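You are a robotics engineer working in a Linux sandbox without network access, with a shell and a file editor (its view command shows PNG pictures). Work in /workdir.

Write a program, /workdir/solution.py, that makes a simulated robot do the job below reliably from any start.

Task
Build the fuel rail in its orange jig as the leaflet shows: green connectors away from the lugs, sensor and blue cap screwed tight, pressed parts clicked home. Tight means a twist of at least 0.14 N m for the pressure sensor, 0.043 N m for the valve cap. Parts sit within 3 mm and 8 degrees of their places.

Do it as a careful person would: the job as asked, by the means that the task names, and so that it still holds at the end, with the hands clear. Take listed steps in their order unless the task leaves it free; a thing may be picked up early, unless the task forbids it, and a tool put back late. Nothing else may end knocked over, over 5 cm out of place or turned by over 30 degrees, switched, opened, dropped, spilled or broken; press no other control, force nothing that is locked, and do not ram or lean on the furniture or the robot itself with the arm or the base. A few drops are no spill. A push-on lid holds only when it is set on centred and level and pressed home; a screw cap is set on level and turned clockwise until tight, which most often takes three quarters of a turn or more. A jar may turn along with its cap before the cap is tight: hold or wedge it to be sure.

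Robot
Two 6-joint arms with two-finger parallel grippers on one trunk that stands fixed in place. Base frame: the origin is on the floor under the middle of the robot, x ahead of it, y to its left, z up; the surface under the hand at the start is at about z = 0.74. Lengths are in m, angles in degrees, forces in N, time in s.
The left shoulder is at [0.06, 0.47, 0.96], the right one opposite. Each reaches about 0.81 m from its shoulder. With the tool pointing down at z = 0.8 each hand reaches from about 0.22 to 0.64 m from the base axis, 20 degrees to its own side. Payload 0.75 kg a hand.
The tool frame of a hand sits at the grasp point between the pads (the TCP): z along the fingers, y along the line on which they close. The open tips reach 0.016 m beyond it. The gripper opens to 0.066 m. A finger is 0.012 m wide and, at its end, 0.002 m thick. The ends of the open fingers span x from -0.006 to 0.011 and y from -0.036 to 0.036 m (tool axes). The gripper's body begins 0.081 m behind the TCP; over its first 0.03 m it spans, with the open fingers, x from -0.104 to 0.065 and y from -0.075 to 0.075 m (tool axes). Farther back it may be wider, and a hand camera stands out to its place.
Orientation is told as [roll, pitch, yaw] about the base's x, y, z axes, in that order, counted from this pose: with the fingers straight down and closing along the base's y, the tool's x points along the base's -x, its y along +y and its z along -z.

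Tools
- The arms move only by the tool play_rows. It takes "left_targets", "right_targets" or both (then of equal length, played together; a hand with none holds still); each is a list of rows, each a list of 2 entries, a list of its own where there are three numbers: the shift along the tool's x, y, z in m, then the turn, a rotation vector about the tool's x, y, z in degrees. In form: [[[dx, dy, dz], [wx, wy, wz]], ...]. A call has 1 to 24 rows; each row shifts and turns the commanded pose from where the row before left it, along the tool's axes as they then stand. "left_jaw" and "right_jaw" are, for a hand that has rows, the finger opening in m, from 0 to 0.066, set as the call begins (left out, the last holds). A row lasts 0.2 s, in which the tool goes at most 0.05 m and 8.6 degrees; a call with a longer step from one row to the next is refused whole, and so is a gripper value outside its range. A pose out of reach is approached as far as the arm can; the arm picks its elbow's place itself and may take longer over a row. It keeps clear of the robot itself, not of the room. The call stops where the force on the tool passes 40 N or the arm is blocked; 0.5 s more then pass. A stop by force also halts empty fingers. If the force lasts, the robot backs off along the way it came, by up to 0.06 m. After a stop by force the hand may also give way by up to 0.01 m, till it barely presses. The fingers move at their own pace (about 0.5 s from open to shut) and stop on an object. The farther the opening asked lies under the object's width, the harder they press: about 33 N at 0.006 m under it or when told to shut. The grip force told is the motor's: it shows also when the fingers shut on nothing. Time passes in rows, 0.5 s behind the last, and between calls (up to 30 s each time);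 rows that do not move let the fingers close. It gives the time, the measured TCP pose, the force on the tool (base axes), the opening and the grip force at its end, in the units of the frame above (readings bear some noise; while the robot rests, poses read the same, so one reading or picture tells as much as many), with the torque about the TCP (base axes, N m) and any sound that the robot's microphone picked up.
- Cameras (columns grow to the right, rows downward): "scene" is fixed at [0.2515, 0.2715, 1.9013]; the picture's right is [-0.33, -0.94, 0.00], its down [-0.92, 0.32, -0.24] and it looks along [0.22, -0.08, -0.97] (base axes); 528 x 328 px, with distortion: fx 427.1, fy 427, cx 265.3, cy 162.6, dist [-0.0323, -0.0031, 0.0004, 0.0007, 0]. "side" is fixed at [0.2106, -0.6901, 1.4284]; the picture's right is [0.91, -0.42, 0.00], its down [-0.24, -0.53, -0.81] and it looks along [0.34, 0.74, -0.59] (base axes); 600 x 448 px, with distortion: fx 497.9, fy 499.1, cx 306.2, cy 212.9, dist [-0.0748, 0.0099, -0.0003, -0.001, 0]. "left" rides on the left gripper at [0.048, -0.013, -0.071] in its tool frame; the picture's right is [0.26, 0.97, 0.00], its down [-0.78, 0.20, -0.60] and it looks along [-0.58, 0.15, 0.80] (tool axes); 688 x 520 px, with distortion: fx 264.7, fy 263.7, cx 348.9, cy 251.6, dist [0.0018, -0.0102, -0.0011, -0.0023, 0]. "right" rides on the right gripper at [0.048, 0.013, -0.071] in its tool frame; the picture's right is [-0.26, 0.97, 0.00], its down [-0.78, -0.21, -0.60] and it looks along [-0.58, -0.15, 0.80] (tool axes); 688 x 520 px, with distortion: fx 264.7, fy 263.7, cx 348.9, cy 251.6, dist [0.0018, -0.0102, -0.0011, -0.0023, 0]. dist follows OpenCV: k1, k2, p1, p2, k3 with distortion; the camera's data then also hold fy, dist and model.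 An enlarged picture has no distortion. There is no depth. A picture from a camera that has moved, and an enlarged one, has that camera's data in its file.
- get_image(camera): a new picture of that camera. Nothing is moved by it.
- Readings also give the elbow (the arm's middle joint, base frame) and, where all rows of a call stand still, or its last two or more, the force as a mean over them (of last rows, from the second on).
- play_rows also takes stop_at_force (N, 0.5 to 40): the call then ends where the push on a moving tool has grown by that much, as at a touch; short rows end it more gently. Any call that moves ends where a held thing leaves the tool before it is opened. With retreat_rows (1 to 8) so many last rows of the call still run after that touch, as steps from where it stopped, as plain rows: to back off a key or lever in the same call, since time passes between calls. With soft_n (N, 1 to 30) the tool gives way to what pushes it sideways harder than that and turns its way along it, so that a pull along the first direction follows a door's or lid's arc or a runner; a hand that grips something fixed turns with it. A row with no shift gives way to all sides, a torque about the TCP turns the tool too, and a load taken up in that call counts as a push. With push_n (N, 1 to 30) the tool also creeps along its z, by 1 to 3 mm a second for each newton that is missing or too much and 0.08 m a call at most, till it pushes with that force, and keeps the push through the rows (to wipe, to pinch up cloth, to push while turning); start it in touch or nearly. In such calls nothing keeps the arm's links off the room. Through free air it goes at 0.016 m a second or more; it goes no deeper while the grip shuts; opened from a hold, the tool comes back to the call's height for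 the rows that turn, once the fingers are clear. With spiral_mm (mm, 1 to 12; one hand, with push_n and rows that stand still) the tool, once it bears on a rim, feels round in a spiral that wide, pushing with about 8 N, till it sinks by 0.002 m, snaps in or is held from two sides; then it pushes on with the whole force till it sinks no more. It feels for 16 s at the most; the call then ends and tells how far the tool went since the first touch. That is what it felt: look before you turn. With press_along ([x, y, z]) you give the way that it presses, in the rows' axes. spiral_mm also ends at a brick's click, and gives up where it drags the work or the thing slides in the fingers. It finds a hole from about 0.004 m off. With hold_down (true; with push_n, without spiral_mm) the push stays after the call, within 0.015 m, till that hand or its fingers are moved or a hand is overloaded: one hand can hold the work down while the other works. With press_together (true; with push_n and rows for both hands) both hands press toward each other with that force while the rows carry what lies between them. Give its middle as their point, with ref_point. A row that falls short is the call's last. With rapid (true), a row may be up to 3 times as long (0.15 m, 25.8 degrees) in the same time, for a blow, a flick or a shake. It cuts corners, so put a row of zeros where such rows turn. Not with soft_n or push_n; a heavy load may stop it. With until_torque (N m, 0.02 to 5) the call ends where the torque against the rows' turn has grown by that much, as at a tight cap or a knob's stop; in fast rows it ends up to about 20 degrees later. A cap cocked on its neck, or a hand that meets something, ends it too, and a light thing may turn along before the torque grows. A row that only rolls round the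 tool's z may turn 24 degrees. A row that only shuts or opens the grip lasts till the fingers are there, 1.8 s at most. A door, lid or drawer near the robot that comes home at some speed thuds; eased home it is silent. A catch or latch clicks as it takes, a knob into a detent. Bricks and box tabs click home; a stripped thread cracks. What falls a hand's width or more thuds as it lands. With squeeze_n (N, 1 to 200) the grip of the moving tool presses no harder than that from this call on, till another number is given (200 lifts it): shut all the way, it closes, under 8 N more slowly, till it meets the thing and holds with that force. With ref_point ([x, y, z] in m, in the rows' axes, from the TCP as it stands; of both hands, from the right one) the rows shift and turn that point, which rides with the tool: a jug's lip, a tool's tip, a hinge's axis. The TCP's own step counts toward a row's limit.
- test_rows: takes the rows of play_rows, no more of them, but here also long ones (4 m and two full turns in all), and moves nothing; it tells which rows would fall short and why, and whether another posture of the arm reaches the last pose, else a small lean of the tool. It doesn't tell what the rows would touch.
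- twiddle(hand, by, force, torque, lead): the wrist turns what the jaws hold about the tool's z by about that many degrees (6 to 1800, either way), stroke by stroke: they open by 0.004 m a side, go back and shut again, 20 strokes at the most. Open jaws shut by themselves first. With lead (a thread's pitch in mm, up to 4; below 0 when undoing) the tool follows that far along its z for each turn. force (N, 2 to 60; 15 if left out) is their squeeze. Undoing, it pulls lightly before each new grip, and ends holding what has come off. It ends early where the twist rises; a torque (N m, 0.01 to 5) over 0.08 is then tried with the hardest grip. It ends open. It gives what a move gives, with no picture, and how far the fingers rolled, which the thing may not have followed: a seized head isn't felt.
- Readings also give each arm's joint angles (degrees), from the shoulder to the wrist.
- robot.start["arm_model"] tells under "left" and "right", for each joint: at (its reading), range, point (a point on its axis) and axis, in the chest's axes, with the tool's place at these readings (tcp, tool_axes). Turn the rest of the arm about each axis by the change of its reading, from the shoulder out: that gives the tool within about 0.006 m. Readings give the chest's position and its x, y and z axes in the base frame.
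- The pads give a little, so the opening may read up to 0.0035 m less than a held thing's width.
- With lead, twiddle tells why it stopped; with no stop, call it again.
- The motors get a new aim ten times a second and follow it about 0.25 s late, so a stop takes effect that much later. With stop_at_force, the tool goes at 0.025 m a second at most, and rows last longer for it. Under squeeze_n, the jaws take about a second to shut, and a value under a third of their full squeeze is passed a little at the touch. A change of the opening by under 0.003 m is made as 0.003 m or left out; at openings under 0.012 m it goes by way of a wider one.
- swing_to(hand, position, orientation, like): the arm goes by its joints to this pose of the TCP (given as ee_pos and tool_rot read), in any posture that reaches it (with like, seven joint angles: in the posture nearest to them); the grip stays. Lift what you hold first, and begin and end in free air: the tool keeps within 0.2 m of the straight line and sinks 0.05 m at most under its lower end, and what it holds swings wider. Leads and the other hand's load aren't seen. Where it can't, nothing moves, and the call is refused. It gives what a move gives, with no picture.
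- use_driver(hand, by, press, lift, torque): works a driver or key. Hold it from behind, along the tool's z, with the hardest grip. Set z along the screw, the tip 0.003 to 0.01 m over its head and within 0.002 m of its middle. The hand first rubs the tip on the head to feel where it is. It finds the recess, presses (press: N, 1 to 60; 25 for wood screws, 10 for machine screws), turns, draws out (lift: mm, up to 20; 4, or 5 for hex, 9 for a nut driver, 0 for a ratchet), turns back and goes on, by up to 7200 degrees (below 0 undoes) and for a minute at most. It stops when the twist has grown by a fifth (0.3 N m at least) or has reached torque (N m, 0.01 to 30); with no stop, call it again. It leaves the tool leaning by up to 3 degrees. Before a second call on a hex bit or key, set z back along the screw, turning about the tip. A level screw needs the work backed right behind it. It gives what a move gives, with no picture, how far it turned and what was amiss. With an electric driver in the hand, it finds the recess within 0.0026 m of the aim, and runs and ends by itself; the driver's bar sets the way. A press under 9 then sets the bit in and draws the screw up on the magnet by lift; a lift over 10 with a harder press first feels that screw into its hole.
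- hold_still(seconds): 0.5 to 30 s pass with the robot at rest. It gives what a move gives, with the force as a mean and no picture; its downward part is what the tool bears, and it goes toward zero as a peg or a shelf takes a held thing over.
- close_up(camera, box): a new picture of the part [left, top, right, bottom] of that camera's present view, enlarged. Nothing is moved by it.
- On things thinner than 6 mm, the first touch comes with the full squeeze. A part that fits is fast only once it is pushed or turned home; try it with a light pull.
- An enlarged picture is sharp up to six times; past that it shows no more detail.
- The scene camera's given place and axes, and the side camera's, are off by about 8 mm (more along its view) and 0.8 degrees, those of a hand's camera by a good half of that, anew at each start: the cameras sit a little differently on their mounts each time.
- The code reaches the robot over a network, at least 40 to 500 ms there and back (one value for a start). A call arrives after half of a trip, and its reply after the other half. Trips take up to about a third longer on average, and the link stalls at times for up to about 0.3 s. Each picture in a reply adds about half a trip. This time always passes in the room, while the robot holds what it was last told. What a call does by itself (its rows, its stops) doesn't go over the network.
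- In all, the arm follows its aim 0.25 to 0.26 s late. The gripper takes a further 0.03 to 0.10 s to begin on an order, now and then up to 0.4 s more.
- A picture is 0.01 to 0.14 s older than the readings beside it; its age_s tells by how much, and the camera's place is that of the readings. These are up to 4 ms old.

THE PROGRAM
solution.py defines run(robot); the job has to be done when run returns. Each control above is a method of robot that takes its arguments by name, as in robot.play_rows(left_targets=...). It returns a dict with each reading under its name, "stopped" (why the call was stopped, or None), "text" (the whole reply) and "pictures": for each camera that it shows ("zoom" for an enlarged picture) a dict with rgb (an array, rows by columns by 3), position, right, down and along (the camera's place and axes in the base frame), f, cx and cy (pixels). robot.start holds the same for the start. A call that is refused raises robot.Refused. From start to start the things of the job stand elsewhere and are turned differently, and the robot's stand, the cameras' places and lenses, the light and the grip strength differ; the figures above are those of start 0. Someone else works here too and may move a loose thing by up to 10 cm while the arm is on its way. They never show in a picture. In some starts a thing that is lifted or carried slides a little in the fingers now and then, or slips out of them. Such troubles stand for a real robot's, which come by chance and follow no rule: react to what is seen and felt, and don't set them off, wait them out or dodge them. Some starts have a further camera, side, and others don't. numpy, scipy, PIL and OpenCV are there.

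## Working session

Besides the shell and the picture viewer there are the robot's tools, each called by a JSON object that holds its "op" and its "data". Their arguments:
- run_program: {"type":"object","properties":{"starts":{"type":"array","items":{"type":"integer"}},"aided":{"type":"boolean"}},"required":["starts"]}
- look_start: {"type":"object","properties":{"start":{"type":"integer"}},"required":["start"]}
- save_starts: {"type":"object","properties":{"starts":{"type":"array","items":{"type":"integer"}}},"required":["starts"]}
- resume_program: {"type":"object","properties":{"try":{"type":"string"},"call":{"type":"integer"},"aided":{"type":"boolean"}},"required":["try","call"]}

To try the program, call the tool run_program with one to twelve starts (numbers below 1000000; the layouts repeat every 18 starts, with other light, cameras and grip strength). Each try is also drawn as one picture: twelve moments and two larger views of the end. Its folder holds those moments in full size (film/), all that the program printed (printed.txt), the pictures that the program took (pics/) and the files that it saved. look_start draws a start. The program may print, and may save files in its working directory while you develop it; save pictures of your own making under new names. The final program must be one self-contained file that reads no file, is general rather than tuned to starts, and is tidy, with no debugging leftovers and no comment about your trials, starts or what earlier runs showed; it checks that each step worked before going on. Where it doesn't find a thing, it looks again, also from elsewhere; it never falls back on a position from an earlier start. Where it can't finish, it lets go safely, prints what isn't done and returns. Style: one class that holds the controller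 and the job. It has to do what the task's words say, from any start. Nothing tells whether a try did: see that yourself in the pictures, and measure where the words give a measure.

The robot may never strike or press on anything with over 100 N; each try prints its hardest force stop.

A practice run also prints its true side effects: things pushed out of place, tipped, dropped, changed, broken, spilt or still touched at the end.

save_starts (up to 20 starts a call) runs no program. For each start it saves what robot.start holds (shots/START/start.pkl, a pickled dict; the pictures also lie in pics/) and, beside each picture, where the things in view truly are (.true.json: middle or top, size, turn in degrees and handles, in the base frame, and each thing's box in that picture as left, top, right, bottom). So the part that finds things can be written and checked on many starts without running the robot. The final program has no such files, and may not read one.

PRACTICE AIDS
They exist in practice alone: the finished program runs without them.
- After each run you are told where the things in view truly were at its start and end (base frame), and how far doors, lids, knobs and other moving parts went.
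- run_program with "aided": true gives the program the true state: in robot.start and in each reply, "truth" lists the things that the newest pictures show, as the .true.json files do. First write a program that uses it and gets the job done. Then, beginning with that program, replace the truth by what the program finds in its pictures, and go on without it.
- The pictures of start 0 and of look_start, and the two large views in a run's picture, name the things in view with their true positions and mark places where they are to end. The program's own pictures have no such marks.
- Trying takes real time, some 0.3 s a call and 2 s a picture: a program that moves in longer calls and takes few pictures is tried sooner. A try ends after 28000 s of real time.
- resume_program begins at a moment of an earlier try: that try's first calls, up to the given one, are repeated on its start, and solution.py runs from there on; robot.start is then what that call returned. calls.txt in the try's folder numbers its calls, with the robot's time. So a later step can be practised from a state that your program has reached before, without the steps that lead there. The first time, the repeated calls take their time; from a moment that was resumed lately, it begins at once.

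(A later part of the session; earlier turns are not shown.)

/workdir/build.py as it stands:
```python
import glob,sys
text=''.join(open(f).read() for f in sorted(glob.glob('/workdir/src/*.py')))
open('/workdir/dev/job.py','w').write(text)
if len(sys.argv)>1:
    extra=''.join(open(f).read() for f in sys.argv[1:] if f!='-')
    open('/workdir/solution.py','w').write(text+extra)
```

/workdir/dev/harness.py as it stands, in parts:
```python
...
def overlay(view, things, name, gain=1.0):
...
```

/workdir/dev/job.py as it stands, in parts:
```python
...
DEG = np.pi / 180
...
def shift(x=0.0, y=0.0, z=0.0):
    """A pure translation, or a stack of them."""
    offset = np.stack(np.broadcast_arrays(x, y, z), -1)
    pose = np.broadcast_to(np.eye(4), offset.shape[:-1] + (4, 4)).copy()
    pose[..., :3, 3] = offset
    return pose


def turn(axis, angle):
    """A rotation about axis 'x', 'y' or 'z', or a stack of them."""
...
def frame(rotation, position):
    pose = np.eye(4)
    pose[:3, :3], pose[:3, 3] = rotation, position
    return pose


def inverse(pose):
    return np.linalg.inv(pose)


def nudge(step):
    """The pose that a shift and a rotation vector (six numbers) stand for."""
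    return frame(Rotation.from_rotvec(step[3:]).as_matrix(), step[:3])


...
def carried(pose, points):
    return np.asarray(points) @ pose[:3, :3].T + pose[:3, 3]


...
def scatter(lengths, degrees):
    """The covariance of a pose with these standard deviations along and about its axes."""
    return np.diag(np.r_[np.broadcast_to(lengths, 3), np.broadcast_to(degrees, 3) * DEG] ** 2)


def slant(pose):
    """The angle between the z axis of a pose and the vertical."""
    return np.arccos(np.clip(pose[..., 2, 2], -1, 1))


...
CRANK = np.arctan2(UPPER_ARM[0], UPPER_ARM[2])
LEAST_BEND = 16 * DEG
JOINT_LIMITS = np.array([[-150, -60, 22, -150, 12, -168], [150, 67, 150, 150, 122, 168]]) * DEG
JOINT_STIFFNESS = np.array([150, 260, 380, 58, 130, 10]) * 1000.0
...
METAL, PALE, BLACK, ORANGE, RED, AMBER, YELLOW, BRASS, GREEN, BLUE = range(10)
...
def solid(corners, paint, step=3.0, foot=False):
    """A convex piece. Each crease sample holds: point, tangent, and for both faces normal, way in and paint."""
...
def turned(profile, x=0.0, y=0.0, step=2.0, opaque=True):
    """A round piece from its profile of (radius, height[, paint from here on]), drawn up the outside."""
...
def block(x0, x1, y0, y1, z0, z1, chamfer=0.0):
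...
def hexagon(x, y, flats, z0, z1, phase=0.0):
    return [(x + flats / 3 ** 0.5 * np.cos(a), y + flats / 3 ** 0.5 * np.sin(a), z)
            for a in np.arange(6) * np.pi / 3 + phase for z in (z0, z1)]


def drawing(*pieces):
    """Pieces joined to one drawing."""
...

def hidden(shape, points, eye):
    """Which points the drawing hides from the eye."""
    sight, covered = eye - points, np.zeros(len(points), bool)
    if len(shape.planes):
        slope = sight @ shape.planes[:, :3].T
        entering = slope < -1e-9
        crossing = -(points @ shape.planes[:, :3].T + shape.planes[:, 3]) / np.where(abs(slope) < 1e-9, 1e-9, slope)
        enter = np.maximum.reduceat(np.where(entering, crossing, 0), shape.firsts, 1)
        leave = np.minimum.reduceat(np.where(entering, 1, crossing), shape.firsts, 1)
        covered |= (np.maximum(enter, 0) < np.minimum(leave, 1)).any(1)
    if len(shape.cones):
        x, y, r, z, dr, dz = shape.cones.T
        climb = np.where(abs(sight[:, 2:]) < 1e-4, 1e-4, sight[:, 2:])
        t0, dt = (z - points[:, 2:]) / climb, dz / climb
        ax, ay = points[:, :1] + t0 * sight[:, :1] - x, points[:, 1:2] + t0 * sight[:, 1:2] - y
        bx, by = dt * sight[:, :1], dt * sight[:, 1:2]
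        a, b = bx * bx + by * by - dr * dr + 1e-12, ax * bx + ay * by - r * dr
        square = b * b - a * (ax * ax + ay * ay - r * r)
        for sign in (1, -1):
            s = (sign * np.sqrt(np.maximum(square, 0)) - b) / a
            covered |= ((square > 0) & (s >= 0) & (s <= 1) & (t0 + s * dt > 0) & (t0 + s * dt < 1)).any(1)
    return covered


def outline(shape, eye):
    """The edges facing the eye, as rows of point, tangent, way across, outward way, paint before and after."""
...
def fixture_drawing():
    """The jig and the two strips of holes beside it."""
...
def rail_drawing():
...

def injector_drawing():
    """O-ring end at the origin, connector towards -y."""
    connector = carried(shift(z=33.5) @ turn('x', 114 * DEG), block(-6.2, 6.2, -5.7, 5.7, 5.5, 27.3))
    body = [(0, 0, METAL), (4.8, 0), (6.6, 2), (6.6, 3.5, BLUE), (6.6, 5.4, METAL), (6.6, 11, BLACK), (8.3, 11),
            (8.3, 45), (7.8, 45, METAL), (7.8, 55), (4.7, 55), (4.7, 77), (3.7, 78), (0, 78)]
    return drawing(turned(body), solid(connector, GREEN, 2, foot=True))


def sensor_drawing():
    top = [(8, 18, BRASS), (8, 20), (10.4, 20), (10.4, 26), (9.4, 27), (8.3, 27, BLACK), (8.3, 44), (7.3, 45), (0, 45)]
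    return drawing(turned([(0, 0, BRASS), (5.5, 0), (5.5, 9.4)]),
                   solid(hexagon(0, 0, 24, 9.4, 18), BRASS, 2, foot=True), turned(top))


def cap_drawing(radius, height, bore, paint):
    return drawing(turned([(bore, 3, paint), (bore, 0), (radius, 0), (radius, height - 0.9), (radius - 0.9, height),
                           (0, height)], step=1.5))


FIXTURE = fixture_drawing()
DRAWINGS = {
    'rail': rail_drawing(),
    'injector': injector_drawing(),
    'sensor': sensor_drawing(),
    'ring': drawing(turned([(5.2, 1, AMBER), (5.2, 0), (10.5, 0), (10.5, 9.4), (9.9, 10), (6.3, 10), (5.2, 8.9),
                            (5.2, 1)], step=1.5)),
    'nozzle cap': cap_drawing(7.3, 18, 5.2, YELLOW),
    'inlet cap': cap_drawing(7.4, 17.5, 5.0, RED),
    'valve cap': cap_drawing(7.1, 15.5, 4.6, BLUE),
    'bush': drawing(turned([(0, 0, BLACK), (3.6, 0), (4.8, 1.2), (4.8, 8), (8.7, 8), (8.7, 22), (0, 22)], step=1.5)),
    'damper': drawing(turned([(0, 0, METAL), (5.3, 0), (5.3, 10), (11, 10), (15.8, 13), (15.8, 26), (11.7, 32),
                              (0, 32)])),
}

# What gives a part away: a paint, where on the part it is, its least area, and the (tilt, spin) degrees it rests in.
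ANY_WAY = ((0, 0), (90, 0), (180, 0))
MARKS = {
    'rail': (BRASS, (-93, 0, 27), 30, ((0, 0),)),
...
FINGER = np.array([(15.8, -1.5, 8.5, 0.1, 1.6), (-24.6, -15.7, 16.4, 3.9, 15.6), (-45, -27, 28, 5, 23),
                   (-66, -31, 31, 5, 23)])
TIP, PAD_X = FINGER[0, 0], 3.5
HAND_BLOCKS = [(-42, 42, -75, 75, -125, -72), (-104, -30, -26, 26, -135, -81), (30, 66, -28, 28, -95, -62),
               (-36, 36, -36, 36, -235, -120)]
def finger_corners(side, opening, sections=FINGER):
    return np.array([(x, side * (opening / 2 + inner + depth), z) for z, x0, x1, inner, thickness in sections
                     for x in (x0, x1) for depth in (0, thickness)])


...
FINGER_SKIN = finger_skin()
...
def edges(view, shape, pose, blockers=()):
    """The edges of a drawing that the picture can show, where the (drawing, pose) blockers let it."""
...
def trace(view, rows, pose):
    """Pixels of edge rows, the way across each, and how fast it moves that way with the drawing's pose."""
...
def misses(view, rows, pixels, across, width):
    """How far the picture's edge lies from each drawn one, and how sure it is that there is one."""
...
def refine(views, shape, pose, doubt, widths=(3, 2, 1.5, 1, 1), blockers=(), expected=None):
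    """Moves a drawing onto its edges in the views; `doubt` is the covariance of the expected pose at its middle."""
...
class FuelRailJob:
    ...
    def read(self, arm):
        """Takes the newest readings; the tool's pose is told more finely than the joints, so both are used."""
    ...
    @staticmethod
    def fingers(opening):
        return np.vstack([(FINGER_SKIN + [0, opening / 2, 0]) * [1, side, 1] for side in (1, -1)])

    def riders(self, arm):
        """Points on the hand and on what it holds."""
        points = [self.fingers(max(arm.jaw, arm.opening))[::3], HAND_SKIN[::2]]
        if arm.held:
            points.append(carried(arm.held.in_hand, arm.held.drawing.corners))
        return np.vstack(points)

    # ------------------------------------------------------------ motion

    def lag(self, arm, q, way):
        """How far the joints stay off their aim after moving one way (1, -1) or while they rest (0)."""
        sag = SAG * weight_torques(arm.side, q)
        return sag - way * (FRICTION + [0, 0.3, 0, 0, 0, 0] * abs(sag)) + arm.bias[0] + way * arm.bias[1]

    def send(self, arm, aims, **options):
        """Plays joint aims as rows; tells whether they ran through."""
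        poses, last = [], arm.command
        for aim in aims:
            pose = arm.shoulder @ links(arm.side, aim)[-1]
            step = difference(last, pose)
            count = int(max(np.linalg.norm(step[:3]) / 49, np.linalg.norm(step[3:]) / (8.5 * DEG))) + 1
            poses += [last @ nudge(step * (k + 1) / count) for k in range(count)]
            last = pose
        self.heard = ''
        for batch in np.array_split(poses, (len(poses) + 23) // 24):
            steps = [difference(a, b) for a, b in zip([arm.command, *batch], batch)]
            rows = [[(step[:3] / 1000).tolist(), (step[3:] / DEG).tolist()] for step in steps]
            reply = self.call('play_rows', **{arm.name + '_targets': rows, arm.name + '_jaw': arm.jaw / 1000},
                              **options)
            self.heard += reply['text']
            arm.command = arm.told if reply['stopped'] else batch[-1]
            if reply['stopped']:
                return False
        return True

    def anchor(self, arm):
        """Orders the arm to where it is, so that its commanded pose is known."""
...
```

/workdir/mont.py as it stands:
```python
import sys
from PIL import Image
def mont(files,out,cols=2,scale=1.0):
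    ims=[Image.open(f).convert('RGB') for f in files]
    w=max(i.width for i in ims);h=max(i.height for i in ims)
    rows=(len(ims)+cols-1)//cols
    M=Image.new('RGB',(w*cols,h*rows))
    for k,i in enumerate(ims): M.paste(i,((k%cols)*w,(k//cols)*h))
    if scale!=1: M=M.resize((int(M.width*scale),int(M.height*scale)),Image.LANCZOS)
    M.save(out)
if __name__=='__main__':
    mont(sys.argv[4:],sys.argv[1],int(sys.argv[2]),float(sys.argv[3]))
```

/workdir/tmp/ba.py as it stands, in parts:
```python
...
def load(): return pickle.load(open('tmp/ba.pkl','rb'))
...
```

```bash
cd /workdir && cat runs/014_start2/log.txt | cut -c1-420 | head -20; python3 - <<'EOF'
import pickle,numpy as np
np.set_printoptions(precision=2,suppress=True,linewidth=200)
f=open('runs/014_start2/tape.pkl','rb'); L=[]
try:
    while True: L.append(pickle.load(f))
except EOFError: pass
for i,(n,k,r) in enumerate(L):
    if r.get('stopped'):
        for j in (i-2,i):
            rr=L[j][2] if L[j][0]!='close_up' else L[j-1][2]
            print(j,L[j][0],rr['clock'],[ (a,rr[a]) for a in rr if a.endswith(('ee_pos','angles','wrist_force'))])
        print(len(list(k.values())[0]), r['stopped'])
EOF
```

```text
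   #169 play_rows: stopped in row 10 (right hand): the force on the tool passed its limit at 40 N (the readings are from after the stop); the commanded pose is now the measured one
   #173 play_rows: stopped in row 19 (right hand): the force on the tool passed its limit at 40 N (the readings are from after the stop); the commanded pose is now the measured one
59 close_up 348.7 [('left_ee_pos', [0.2652, 0.5997, 1.012]), ('left_wrist_force', [0.3, -0.6, 0.1]), ('left_joint angles', [-30.8, -20.9, 0.0, 120.4, -1.9, 81.0, -29.8]), ('right_ee_pos', [0.6796, -0.4401, 0.8077]), ('right_wrist_force', [-7.6, 1.8, 0.0]), ('right_joint angles', [-6.8, 49.1, 0.0, 72.9, 54.4, 39.4, -30.8])]
61 play_rows 355.4 [('left_ee_pos', [0.2652, 0.5997, 1.012]), ('left_wrist_force', [-0.1, 0.9, 0.4]), ('left_joint angles', [-30.8, -20.9, 0.0, 120.4, -1.9, 81.0, -29.8]), ('right_ee_pos', [0.6042, -0.3906, 0.8668]), ('right_wrist_force', [20.8, 7.2, -1.7]), ('right_joint angles', [18.9, 66.4, 0.0, 22.8, -31.9, 107.6, -31.4])]
14 stopped in row 10 (right hand): the force on the tool passed its limit at 40 N (the readings are from after the stop); the commanded pose is now the measured one
63 play_rows 359.4 [('left_ee_pos', [0.2652, 0.5997, 1.012]), ('left_wrist_force', [-0.8, -0.3, 0.4]), ('left_joint angles', [-30.8, -20.9, 0.0, 120.4, -1.9, 81.0, -29.8]), ('right_ee_pos', [0.6787, -0.4025, 0.8537]), ('right_wrist_force', [-25.4, -2.3, -2.6]), ('right_joint angles', [4.6, 62.3, 0.0, 27.0, 5.0, 82.4, -11.2])]
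65 play_rows 364.5 [('left_ee_pos', [0.2652, 0.5997, 1.012]), ('left_wrist_force', [0.1, -0.6, -0.2]), ('left_joint angles', [-30.8, -20.9, 0.0, 120.4, -1.9, 81.0, -29.8]), ('right_ee_pos', [0.6143, -0.3788, 0.843]), ('right_wrist_force', [-28.1, -11.4, 2.2]), ('right_joint angles', [22.1, 67.5, 0.0, 27.9, -39.1, 100.5, 53.9])]
19 stopped in row 19 (right hand): the force on the tool passed its limit at 40 N (the readings are from after the stop); the commanded pose is now the measured one
```

```bash
cd /workdir && sed -i 's/^LEAST_BEND = 16 \* DEG/LEAST_BEND = 26 * DEG/; s/\[\[-150, -60, 22, -150, 12, -168\]/[[-150, -60, 33, -150, 12, -168]/' src/a_base.py && python3 build.py && cat > tmp/t3.py <<'EOF'
import sys,os,json,time
os.chdir('/workdir/tmp')
exec(open('/workdir/dev/job.py').read()+open('/workdir/dev/harness.py').read())
out=pickle.load(open('/workdir/runs/014_start2/close.pkl','rb'))
groups=[out[i:i+6] for i in range(0,len(out),6)]
rows=[]
for g in groups:
    kind,pose=g[0][:2]; views=[x[2] for x in g]
    for v in views: v.tones=v.tones.astype(np.float32)
    if len(sys.argv)>1 and kind[:3] not in sys.argv[1:]: continue
    S=DRAWINGS[kind]
    f=refine(views,S,pose,scatter(3,8),(12,8,6,4,3,2,2,2))
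    print(kind,f.score,slant(f.pose)/DEG,f.pose[:3,3],carried(f.pose,S.corners)[:,2].min())
    rows.append(np.hstack([cv2.resize(overlay(v,[(S,f.pose)]*(k%2),None,1.3)[:,84:604],(330,330),interpolation=cv2.INTER_AREA) for k,v in enumerate(views)]))
cv2.imwrite('a.png',np.vstack(rows))
EOF
python3 tmp/t3.py inj dam sen bus
```

```text
bush 0.6728007275218079 90.06775505610699 [352.82  49.59   9.77] 1.0641158746126127
sensor 0.5893475712808275 112.40373580134815 [192.44  45.44  28.65] 4.3659826161988065
damper 0.6606494776977847 88.43771981177133 [333.03 269.44  15.42] -0.016294840569720748
injector 0.7612409697604242 90.23305753806295 [-229.4  -116.88    8.82] 0.3369462892731203
injector 0.7392812978781 90.30537563572413 [-520.73   15.25    8.98] 0.4427776007389319
```

View /workdir/tmp/a.png

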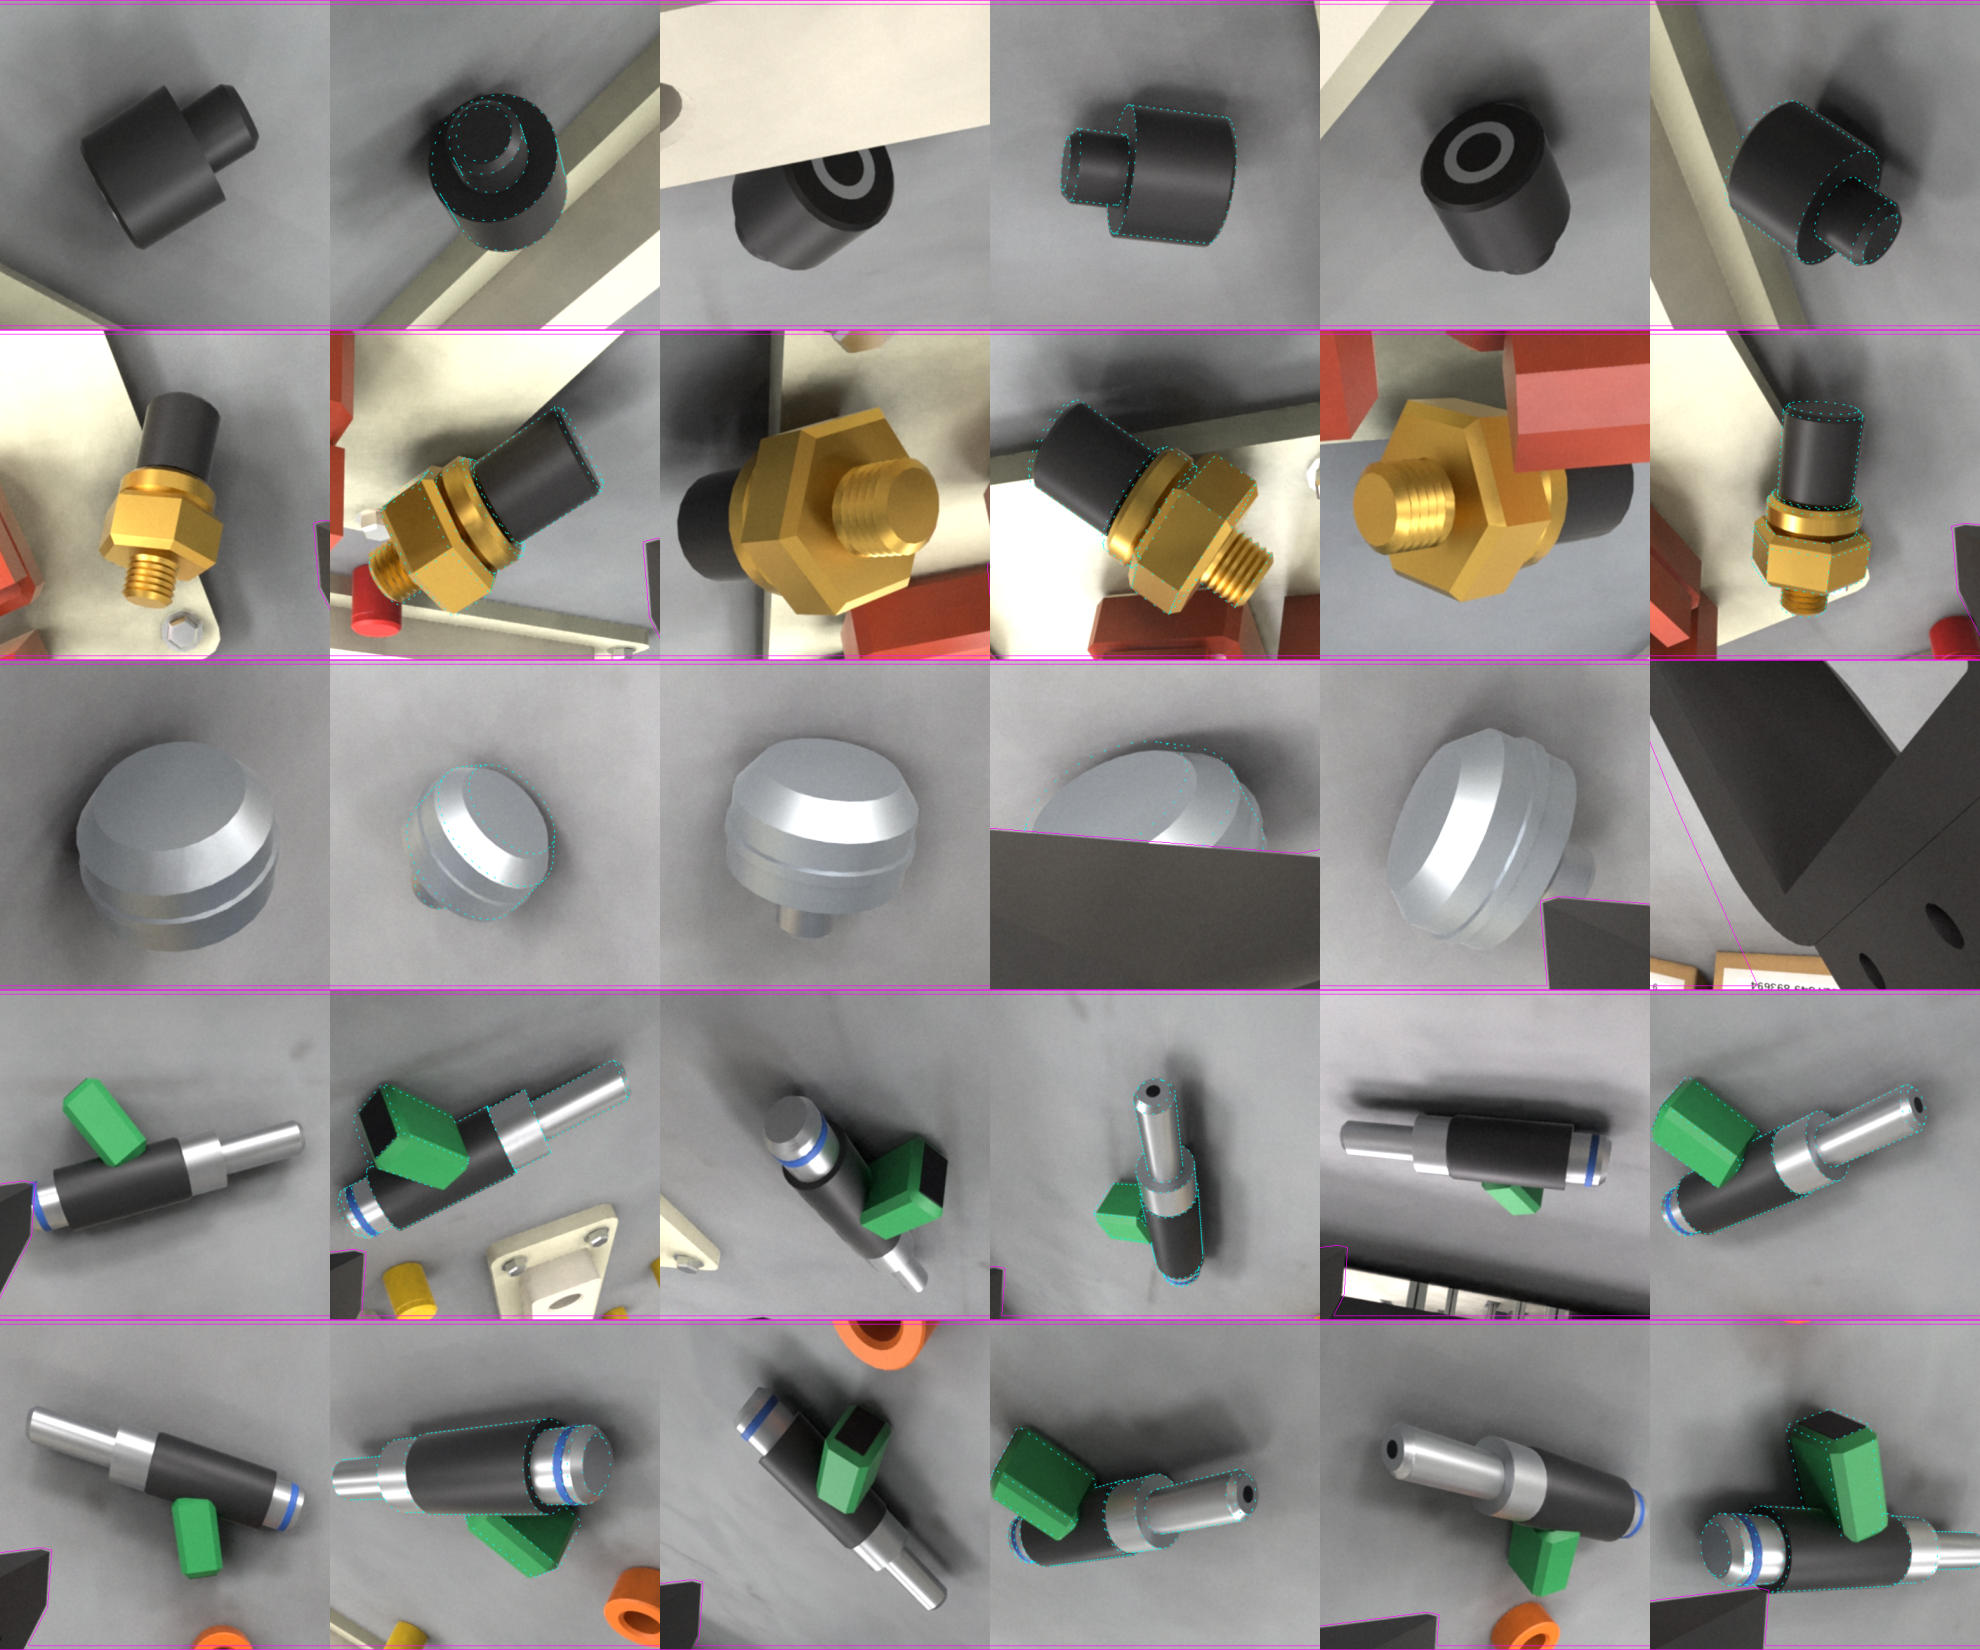

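```bash
cd /workdir && cat > tmp/shape.py <<'EOF'
import sys,os,json,time
os.chdir('/workdir/tmp')
exec(open('/workdir/dev/job.py').read()+open('/workdir/dev/harness.py').read())
from scipy.spatial import cKDTree
def bevelled(x,y,z0,z1,c):
    P=[]
    for sx in (1,-1):
        for sy in (1,-1):
            for z,d in ((z0,c),(z1,-c)):
                P+=[(sx*x,sy*(y-c),z+d),(sx*(x-c),sy*y,z+d),(sx*(x-c),sy*(y-c),z)]
    return np.array(P)
def bush(a,b,r,l,R,H,c): return drawing(turned([(0,0,BLACK),(a,0),(r,b),(r,l),(R,l),(R,H-c),(R-c,H),(0,H)],step=1.))
def sensor(a,b,r,l,af,h,c,nr,z0,cr,z1,cc,tr,H,tc):
    return drawing(turned([(0,0,BRASS),(a,0),(r,b),(r,l)],step=1.),solid(hexagon(0,0,af,l+c,h-c)+hexagon(0,0,af-2*c,l,h),BRASS,1,foot=True),
      turned([(nr,h,BRASS),(nr,z0),(cr,z0),(cr,z1-cc),(cr-cc,z1),(tr,z1,BLACK),(tr,H-tc),(tr-tc,H),(0,H)],step=1.))
def damper(a,b,r,l,R,z0,z1,br,z2,tr,H): return drawing(turned([(0,0,METAL),(a,0),(r,b),(r,l),(R,l),(R,z0),(br,(z0+z1)/2),(R,z1),(R,z2),(tr,H),(0,H)],step=1.))
def injector(a,b,r,o0,o1,l,R,z1,cr,z2,nr,H,nc,cz,ang,cx,cy,c0,c1,cc):
    con=carried(shift(z=cz)@turn('x',ang*DEG),bevelled(cx,cy,c0,c1,cc))
    return drawing(turned([(0,0,METAL),(a,0),(r,b),(r,o0,BLUE),(r,o1,METAL),(r,l,BLACK),(R,l),(R,z1),(cr,z1,METAL),(cr,z2),(nr,z2),(nr,H-nc),(nr-nc,H),(0,H)],step=1.),solid(con,GREEN,1,foot=True))
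def ring(b,R,H,c,d): return drawing(turned([(b,1,AMBER),(b,0),(R,0),(R,H-c),(R-c,H),(b+d,H),(b,H-d),(b,1)],step=1.))
def cap(paint): return lambda R,H,c: drawing(turned([(5,3,paint),(5,0),(R,0),(R,H-c),(R-c,H),(0,H)],step=1.))
M={'bush':(bush,[3.6,1.2,4.8,8,8.7,22,.8]),'sensor':(sensor,[4.5,1,5.5,9.4,24,18,.8,8,20,10.4,27,1,8.3,45,1]),'damper':(damper,[4.5,.8,5.3,10,15.3,18,20,16,26,11.7,32]),
 'injector':(injector,[4.8,2,6.6,3.5,5.4,11,8.3,45,7.8,55,4.7,78,1,33.5,114,6.8,6.2,5.5,27.3,1.6]),'ring':(ring,[5.2,10.5,10,.6,1.1]),
 'nozzle cap':(cap(YELLOW),[7.3,18,.9]),'inlet cap':(cap(RED),[7.4,17.5,.9]),'valve cap':(cap(BLUE),[7.1,15.5,.9])}
def fit(kind,groups,p=None,blockers=[(FIXTURE,np.eye(4))],widths=(10,8,6,5,4,3,3,2,2,2,2)):
    f,p0=M[kind]; p=np.array(p0 if p is None else p,float); n=len(p)
    poses=[refine(vs,f(*p),P,scatter(3,8),(12,8,6,4,3),blockers).pose for P,vs in groups]
    views=[(g,v) for g,(P,vs) in enumerate(groups) for v in vs]
    E=np.zeros((len(views),6)); N=n+6*len(groups)+6*len(views); p1=p.copy()
    for w in widths:
        S=f(*p); Sk=[f(*(p+1e-3*e)) for e in np.eye(n)]
        A=np.diag(np.r_[np.full(n,1/1.5**2),np.full(6*len(groups),1e-2),np.tile(np.r_[[1/.35**2]*3,[1/(.12*DEG)**2]*3],len(views))]); b=np.zeros(N)
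        b[:n]=(p1-p)/1.5**2; b[-6*len(views):]=-(np.diag(A)[-6*len(views):]*E.ravel()); sc=[]
        for i,(g,v) in enumerate(views):
            P=poses[g]@nudge(E[i]); rows=edges(v,S,P,blockers)
            if len(rows)<20: continue
            px,ac,sl=trace(v,rows,P); off,sure=misses(v,rows,px,ac,w); sc.append(sure.mean())
            eye=(inverse(P)@v.pose)[:3,3]; J=np.zeros((len(rows),N))
            for k in range(n):
                o=outline(Sk[k],eye)[:,:3]; d,j=cKDTree(o).query(rows[:,:3])
                J[:,k]=((o[j]-rows[:,:3])*sl[:,:3]).sum(1)*1e3*(d<.02)
            J[:,n+6*g:n+6*g+6]=sl; a=n+6*len(groups)+6*i; J[:,a:a+6]=sl
            W=J.T*sure/(2*w)**2; A+=W@J; b+=W@off
        x=np.linalg.solve(A,b); p+=x[:n]
        poses=[P@nudge(x[n+6*g:n+6*g+6]) for g,P in enumerate(poses)]; E+=x[n+6*len(groups):].reshape(-1,6)
    sd=np.sqrt(np.diag(np.linalg.inv(A)))[:n]; S=f(*p)
    print(kind,'%.2f'%np.mean(sc),' '.join('%s=%.2f(%.2f)'%t for t in zip(f.__code__.co_varnames,p,sd)),'| low',[round(carried(P,S.corners)[:,2].min(),2) for P in poses],'tilt',[round(slant(P)/DEG,1) for P in poses],'E',E[:,:3].std(0))
    return [overlay(v,[(S,poses[g]@nudge(E[i]))],None,1.3) for i,(g,v) in enumerate(views)]
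if __name__=='__main__':
    out=pickle.load(open('/workdir/runs/014_start2/close.pkl','rb'))
    for x in out: x[2].tones=x[2].tones.astype(np.float32)
    G=[out[i:i+6] for i in range(0,len(out),6)]; rows=[]
    for kind in M:
        if kind[:3] in sys.argv[1:]:
            ims=fit(kind,[(g[0][1],[x[2] for x in (g if kind!='damper' else g[:5])]) for g in G if g[0][0]==kind])
            rows.append(np.hstack([ims[k][40:480,124:564] for k in (0,1,2,4)]))
    cv2.imwrite('r_%s.png'%sys.argv[1],np.vstack(rows))
EOF
(python3 tmp/shape.py bus sen dam inj > tmp/o1.txt 2>&1 & python3 tmp/shape.py rin noz inl val > tmp/o2.txt 2>&1; wait); cat tmp/o1.txt tmp/o2.txt; python3 mont.py tmp/a.png 2 0.56 tmp/r_bus.png tmp/r_rin.png
```

```text
bush 0.81 a=3.97(0.19) b=1.22(0.08) r=4.92(0.04) l=7.96(0.07) R=8.91(0.02) H=22.21(0.08) c=0.69(0.04) | low [np.float64(0.74)] tilt [np.float64(89.9)] E [0.13 0.19 0.16]
sensor 0.71 a=4.57(0.05) b=1.89(0.09) r=5.57(0.04) l=9.74(0.07) af=24.07(0.05) h=20.20(0.08) c=0.88(0.03) nr=8.46(0.23) z0=21.58(0.08) cr=10.86(0.04) z1=27.48(0.08) cc=1.80(0.06) tr=8.28(0.03) H=44.94(0.10) tc=0.98(0.07) | low [np.float64(4.92)] tilt [np.float64(111.5)] E [0.2  0.13 0.23]
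damper 0.75 a=4.93(0.67) b=0.58(0.46) r=5.50(0.11) l=12.37(0.44) R=16.00(0.05) z0=19.49(0.44) z1=20.21(0.44) br=15.86(0.07) z2=25.38(0.45) tr=12.02(0.05) H=30.46(0.45) | low [np.float64(0.35)] tilt [np.float64(90.1)] E [0.25 0.25 0.44]
injector 0.78 a=5.18(0.07) b=1.83(0.09) r=6.63(0.03) o0=3.61(0.09) o1=5.65(0.09) l=11.04(0.08) R=8.34(0.02) z1=44.95(0.09) cr=7.82(0.03) z2=55.10(0.10) nr=4.69(0.02) H=78.46(0.11) nc=1.22(0.06) cz=34.32(0.11) ang=114.30(0.21) cx=7.98(0.04) cy=6.05(0.03) c0=5.44(0.08) c1=27.52(0.06) cc=1.85(0.04) | low [np.float64(0.3), np.float64(0.51)] tilt [np.float64(90.1), np.float64(90.1)] E [0.16 0.13 0.15]
ring 0.78 b=5.22(0.03) R=10.49(0.02) H=9.59(0.05) c=0.52(0.03) d=1.01(0.04) | low [np.float64(1.06)] tilt [np.float64(0.0)] E [0.15 0.16 0.06]
nozzle cap 0.82 R=7.39(0.02) H=17.61(0.07) c=1.00(0.03) | low [np.float64(0.72)] tilt [np.float64(0.0)] E [0.13 0.2  0.06]
inlet cap 0.80 R=7.47(0.02) H=17.61(0.09) c=1.00(0.03) | low [np.float64(0.97)] tilt [np.float64(0.0)] E [0.13 0.48 0.17]
valve cap 0.74 R=7.15(0.02) H=15.57(0.08) c=0.99(0.03) | low [np.float64(0.82)] tilt [np.float64(0.0)] E [0.24 0.14 0.23]
```

View /workdir/tmp/a.png

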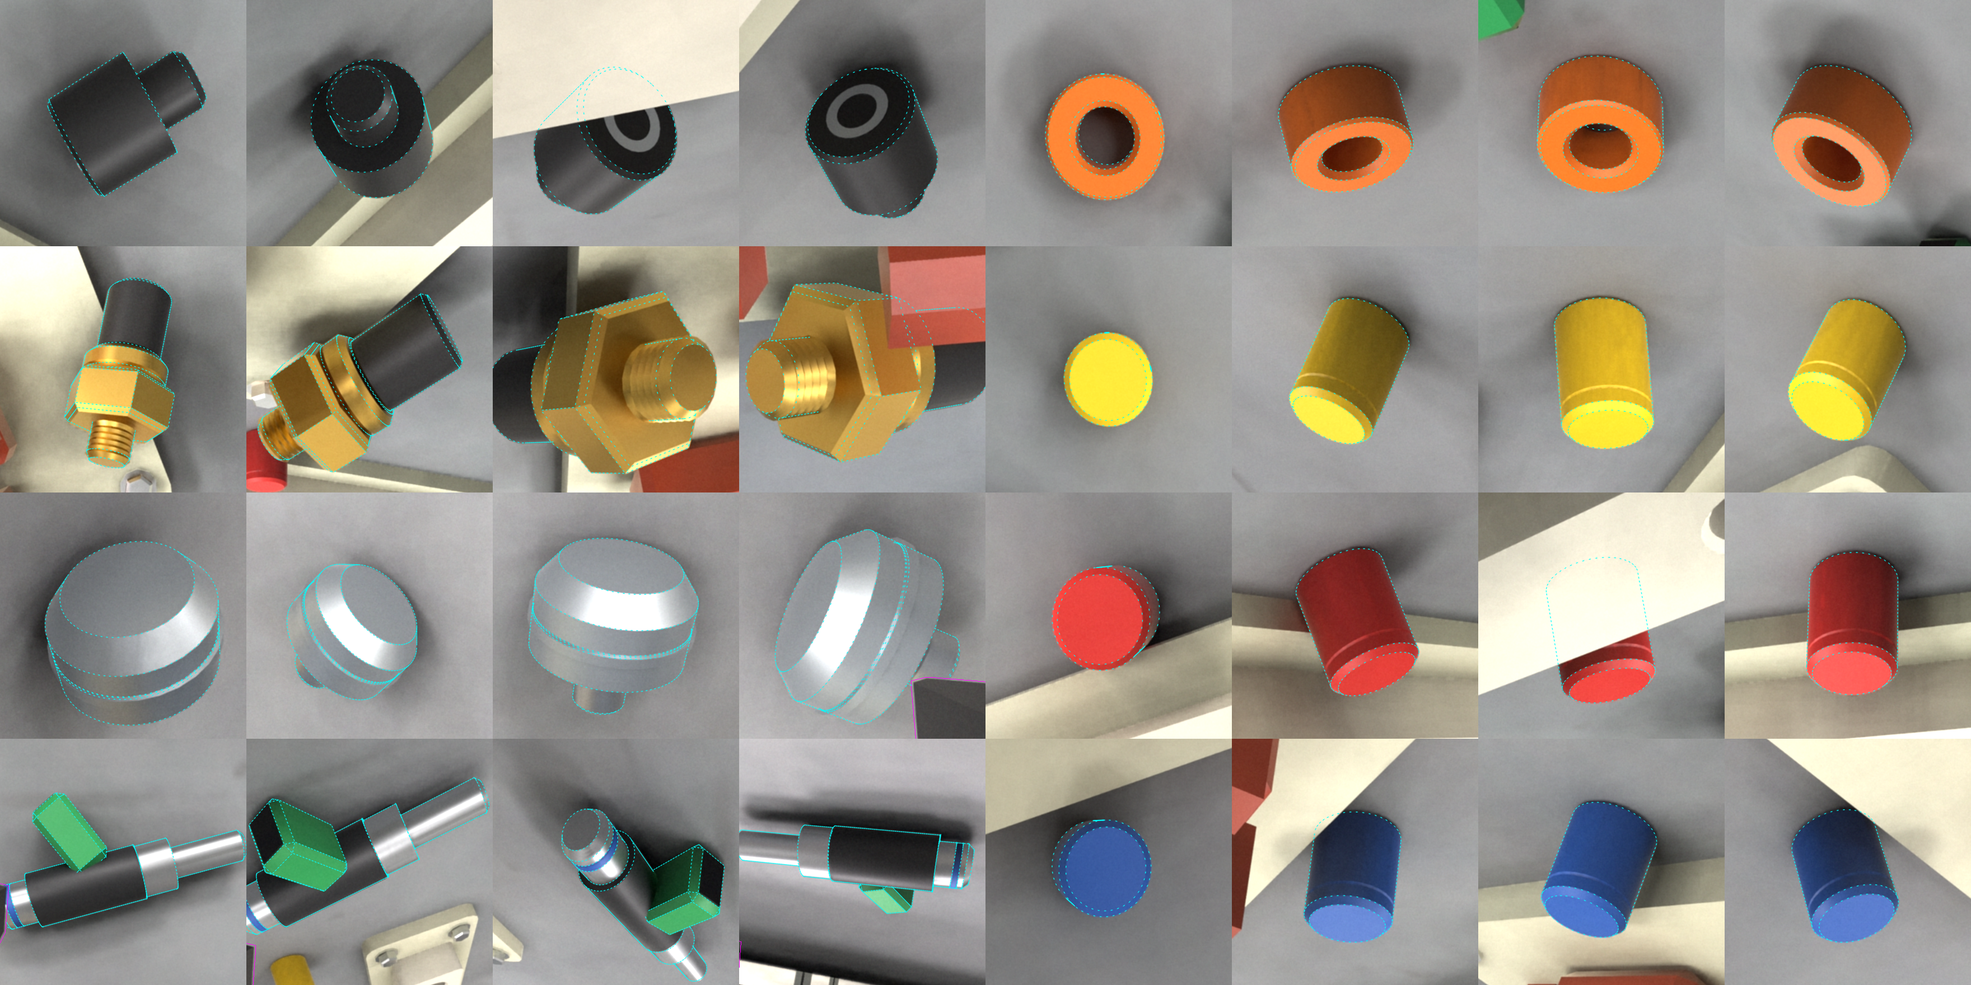

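```bash
cd /workdir && python3 - <<'EOF'
s=open('src/b_shapes.py').read()
old=s[s.index("def injector_drawing"):s.index("# What gives a part away")]
new='''def injector_drawing():
    """O-ring end at the origin, connector towards -y."""
    half = block(-8, 8, -6.05, 6.05, 0, 11.05, 1.85)
    connector = carried(shift(z=34.3) @ turn('x', 114.3 * DEG) @ shift(z=16.5), np.vstack([half, -half]))
    body = [(0, 0, METAL), (5.2, 0), (6.6, 1.8), (6.6, 3.6, BLUE), (6.6, 5.6, METAL), (6.6, 11, BLACK), (8.35, 11),
            (8.35, 45), (7.8, 45, METAL), (7.8, 55), (4.7, 55), (4.7, 77.1), (3.5, 78.3), (0, 78.3)]
    return drawing(turned(body), solid(connector, GREEN, 2, foot=True))


def sensor_drawing():
    top = [(8.5, 20.2, BRASS), (8.5, 21.6), (10.85, 21.6), (10.85, 25.7), (9.05, 27.5), (8.3, 27.5, BLACK), (8.3, 44),
           (7.3, 45), (0, 45)]
    return drawing(turned([(0, 0, BRASS), (4.55, 0), (5.55, 1.9), (5.55, 9.8)]), turned(top),
                   solid(hexagon(0, 0, 24, 10.7, 19.3) + hexagon(0, 0, 22.2, 9.8, 20.2), BRASS, 2, foot=True))


def cap_drawing(radius, height, bore, paint):
    return drawing(turned([(bore, 3, paint), (bore, 0.4), (radius, 0.4), (radius, height - 1), (radius - 1, height),
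                           (0, height)], step=1.5))


FIXTURE = fixture_drawing()
DRAWINGS = {
    'rail': rail_drawing(),
    'injector': injector_drawing(),
    'sensor': sensor_drawing(),
    'ring': drawing(turned([(5.2, 1.5, AMBER), (5.2, 0.5), (10.5, 0.5), (10.5, 9.5), (10, 10), (6.2, 10), (5.2, 9),
                            (5.2, 1.5)], step=1.5)),
    'nozzle cap': cap_drawing(7.4, 18, 5.2, YELLOW),
    'inlet cap': cap_drawing(7.45, 18, 5.0, RED),
    'valve cap': cap_drawing(7.15, 16, 4.6, BLUE),
    'bush': drawing(turned([(0, 0, BLACK), (3.9, 0), (4.9, 1.2), (4.9, 8), (8.9, 8), (8.9, 21.4), (8.2, 22.1),
                            (0, 22.1)], step=1.5)),
    'damper': drawing(turned([(0, 0, METAL), (4.9, 0), (5.5, 1), (5.5, 14), (16, 14), (16, 27), (12, 32), (0, 32)])),
}

'''
s=s.replace(old,new)
s=s.replace('''def hidden(shape, points, eye):''','''def distance_from(hulls, points):
    """About how far points lie outside a set of convex hulls."""
    return np.min([(points @ planes[:, :3].T + planes[:, 3]).max(-1)
                   for planes in (np.unique(ConvexHull(hull).equations.round(4), axis=0) for hull in hulls)], axis=0)


def hidden(shape, points, eye):''')
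s+='''

def fingers(opening):
    return np.vstack([(FINGER_SKIN + [0, opening / 2, 0]) * [1, side, 1] for side in (1, -1)])


def hand_hulls(opening):
    return [block(*box) for box in HAND_BLOCKS] + [finger_corners(side, opening, FINGER[k:k + 2])
                                                   for side in (1, -1) for k in range(len(FINGER) - 1)]


# Where a part may be gripped: height on its axis, width there, and whether that leaves its top or its foot free.
TOP, FOOT = 0, 1
HOLDS = {
    'rail': ((24.5, 22, TOP),),
    'injector': ((50.5, 15.6, TOP), (12.5, 16.7, FOOT), (4.5, 13.2, FOOT)),
    'sensor': ((35, 16.6, TOP), (15, 27.7, FOOT), (3, 11.1, FOOT)),
    'ring': ((6.3, 21, TOP),),
    'nozzle cap': ((10, 14.8, TOP), (16, 14.8, TOP), (2, 14.8, FOOT)),
    'inlet cap': ((10, 14.9, TOP), (16, 14.9, TOP), (2, 14.9, FOOT)),
    'valve cap': ((9, 14.3, TOP), (14.5, 14.3, TOP), (1.5, 14.3, FOOT)),
    'bush': ((17, 17.8, TOP), (0.5, 9.8, FOOT)),
    'damper': ((21, 32, TOP), (3, 11, FOOT)),
}
GRIP_DEPTH, JAW_GAP = 11.3, 9.0


def grasps_of(kind):
    """Every way to hold a part that keeps the open fingers off the rest of it, as its poses in the tool frame."""
    shape, rows, spins = DRAWINGS[kind], [], np.arange(24) * 15 * DEG
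    for index, (height, width, end) in enumerate(HOLDS[kind]):
        points = np.vstack([fingers(width + 2), fingers(width + JAW_GAP)])
        points = points[points[:, 2] > -35]
        for lean in np.arange(-170, 181, 10) * DEG:
            poses = shift(PAD_X, 0, GRIP_DEPTH) @ turn('y', lean) @ turn('x', np.pi) @ turn('z', spins) @ shift(z=-height)
            free = distance_from(shape.hulls, (points - poses[:, None, :3, 3]) @ poses[:, :3, :3]).min(1) > 0.2
            rows += [(pose, width, end, lean, index) for pose in poses[free]]
    return Record(**dict(zip(('poses', 'widths', 'ends', 'leans', 'holds'), map(np.array, zip(*rows)))))
'''
open('src/b_shapes.py','w').write(s)
EOF
python3 build.py; python3 - <<'EOF'
exec(open('/workdir/dev/job.py').read())
import time
for k in HOLDS:
    t=time.time(); g=grasps_of(k)
    print(k,len(g.poses),'%.2f'%(time.time()-t))
    for h in range(len(HOLDS[k])):
        print('   ',h,' '.join('%d:%d'%(l,((g.holds==h)&(abs(g.leans/DEG-l)<1)).sum()) for l in range(0,181,10)), '| -90:',((g.holds==h)&(abs(g.leans/DEG+90)<1)).sum(),'-30:',((g.holds==h)&(abs(g.leans/DEG+30)<1)).sum())
EOF
```

```text
rail 252 2.58
    0 0:24 10:24 20:24 30:10 40:10 50:10 60:2 70:8 80:12 90:2 100:2 110:2 120:2 130:2 140:2 150:2 160:2 170:2 180:2 | -90: 2 -30: 10
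injector 1506 3.36
    0 0:24 10:24 20:24 30:24 40:24 50:24 60:24 70:24 80:24 90:24 100:24 110:24 120:14 130:10 140:8 150:6 160:4 170:4 180:4 | -90: 24 -30: 24
    1 0:4 10:4 20:4 30:4 40:6 50:8 60:10 70:10 80:10 90:12 100:12 110:14 120:24 130:24 140:24 150:24 160:24 170:24 180:24 | -90: 12 -30: 6
    2 0:2 10:2 20:2 30:4 40:8 50:10 60:12 70:0 80:0 90:0 100:12 110:24 120:0 130:0 140:0 150:0 160:24 170:24 180:24 | -90: 24 -30: 8
sensor 1704 2.97
    0 0:24 10:24 20:24 30:24 40:24 50:24 60:24 70:24 80:24 90:24 100:24 110:24 120:24 130:0 140:0 150:0 160:0 170:0 180:0 | -90: 24 -30: 24
    1 0:24 10:24 20:24 30:24 40:24 50:24 60:24 70:24 80:24 90:24 100:24 110:24 120:24 130:24 140:24 150:24 160:24 170:24 180:24 | -90: 24 -30: 24
    2 0:0 10:0 20:0 30:0 40:0 50:0 60:0 70:0 80:0 90:0 100:0 110:24 120:24 130:0 140:0 150:24 160:24 170:24 180:24 | -90: 0 -30: 0
ring 864 0.29
    0 0:24 10:24 20:24 30:24 40:24 50:24 60:24 70:24 80:24 90:24 100:24 110:24 120:24 130:24 140:24 150:24 160:24 170:24 180:24 | -90: 24 -30: 24
nozzle cap 2592 0.74
    0 0:24 10:24 20:24 30:24 40:24 50:24 60:24 70:24 80:24 90:24 100:24 110:24 120:24 130:24 140:24 150:24 160:24 170:24 180:24 | -90: 24 -30: 24
    1 0:24 10:24 20:24 30:24 40:24 50:24 60:24 70:24 80:24 90:24 100:24 110:24 120:24 130:24 140:24 150:24 160:24 170:24 180:24 | -90: 24 -30: 24
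    2 0:24 10:24 20:24 30:24 40:24 50:24 60:24 70:24 80:24 90:24 100:24 110:24 120:24 130:24 140:24 150:24 160:24 170:24 180:24 | -90: 24 -30: 24
inlet cap 2592 0.72
    0 0:24 10:24 20:24 30:24 40:24 50:24 60:24 70:24 80:24 90:24 100:24 110:24 120:24 130:24 140:24 150:24 160:24 170:24 180:24 | -90: 24 -30: 24
    1 0:24 10:24 20:24 30:24 40:24 50:24 60:24 70:24 80:24 90:24 100:24 110:24 120:24 130:24 140:24 150:24 160:24 170:24 180:24 | -90: 24 -30: 24
    2 0:24 10:24 20:24 30:24 40:24 50:24 60:24 70:24 80:24 90:24 100:24 110:24 120:24 130:24 140:24 150:24 160:24 170:24 180:24 | -90: 24 -30: 24
valve cap 2592 0.67
    0 0:24 10:24 20:24 30:24 40:24 50:24 60:24 70:24 80:24 90:24 100:24 110:24 120:24 130:24 140:24 150:24 160:24 170:24 180:24 | -90: 24 -30: 24
    1 0:24 10:24 20:24 30:24 40:24 50:24 60:24 70:24 80:24 90:24 100:24 110:24 120:24 130:24 140:24 150:24 160:24 170:24 180:24 | -90: 24 -30: 24
    2 0:24 10:24 20:24 30:24 40:24 50:24 60:24 70:24 80:24 90:24 100:24 110:24 120:24 130:24 140:24 150:24 160:24 170:24 180:24 | -90: 24 -30: 24
bush 1296 0.84
    0 0:24 10:24 20:24 30:24 40:24 50:24 60:24 70:24 80:24 90:24 100:24 110:24 120:24 130:24 140:24 150:24 160:24 170:24 180:24 | -90: 24 -30: 24
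    1 0:0 10:0 20:0 30:0 40:0 50:0 60:0 70:0 80:0 90:0 100:24 110:24 120:24 130:24 140:24 150:24 160:24 170:24 180:24 | -90: 24 -30: 0
damper 1320 0.83
    0 0:24 10:24 20:24 30:24 40:24 50:24 60:24 70:24 80:24 90:24 100:24 110:24 120:24 130:24 140:24 150:24 160:24 170:24 180:24 | -90: 24 -30: 24
    1 0:0 10:0 20:0 30:0 40:0 50:0 60:0 70:0 80:0 90:0 100:24 110:24 120:24 130:24 140:24 150:24 160:24 170:24 180:24 | -90: 24 -30: 0
```

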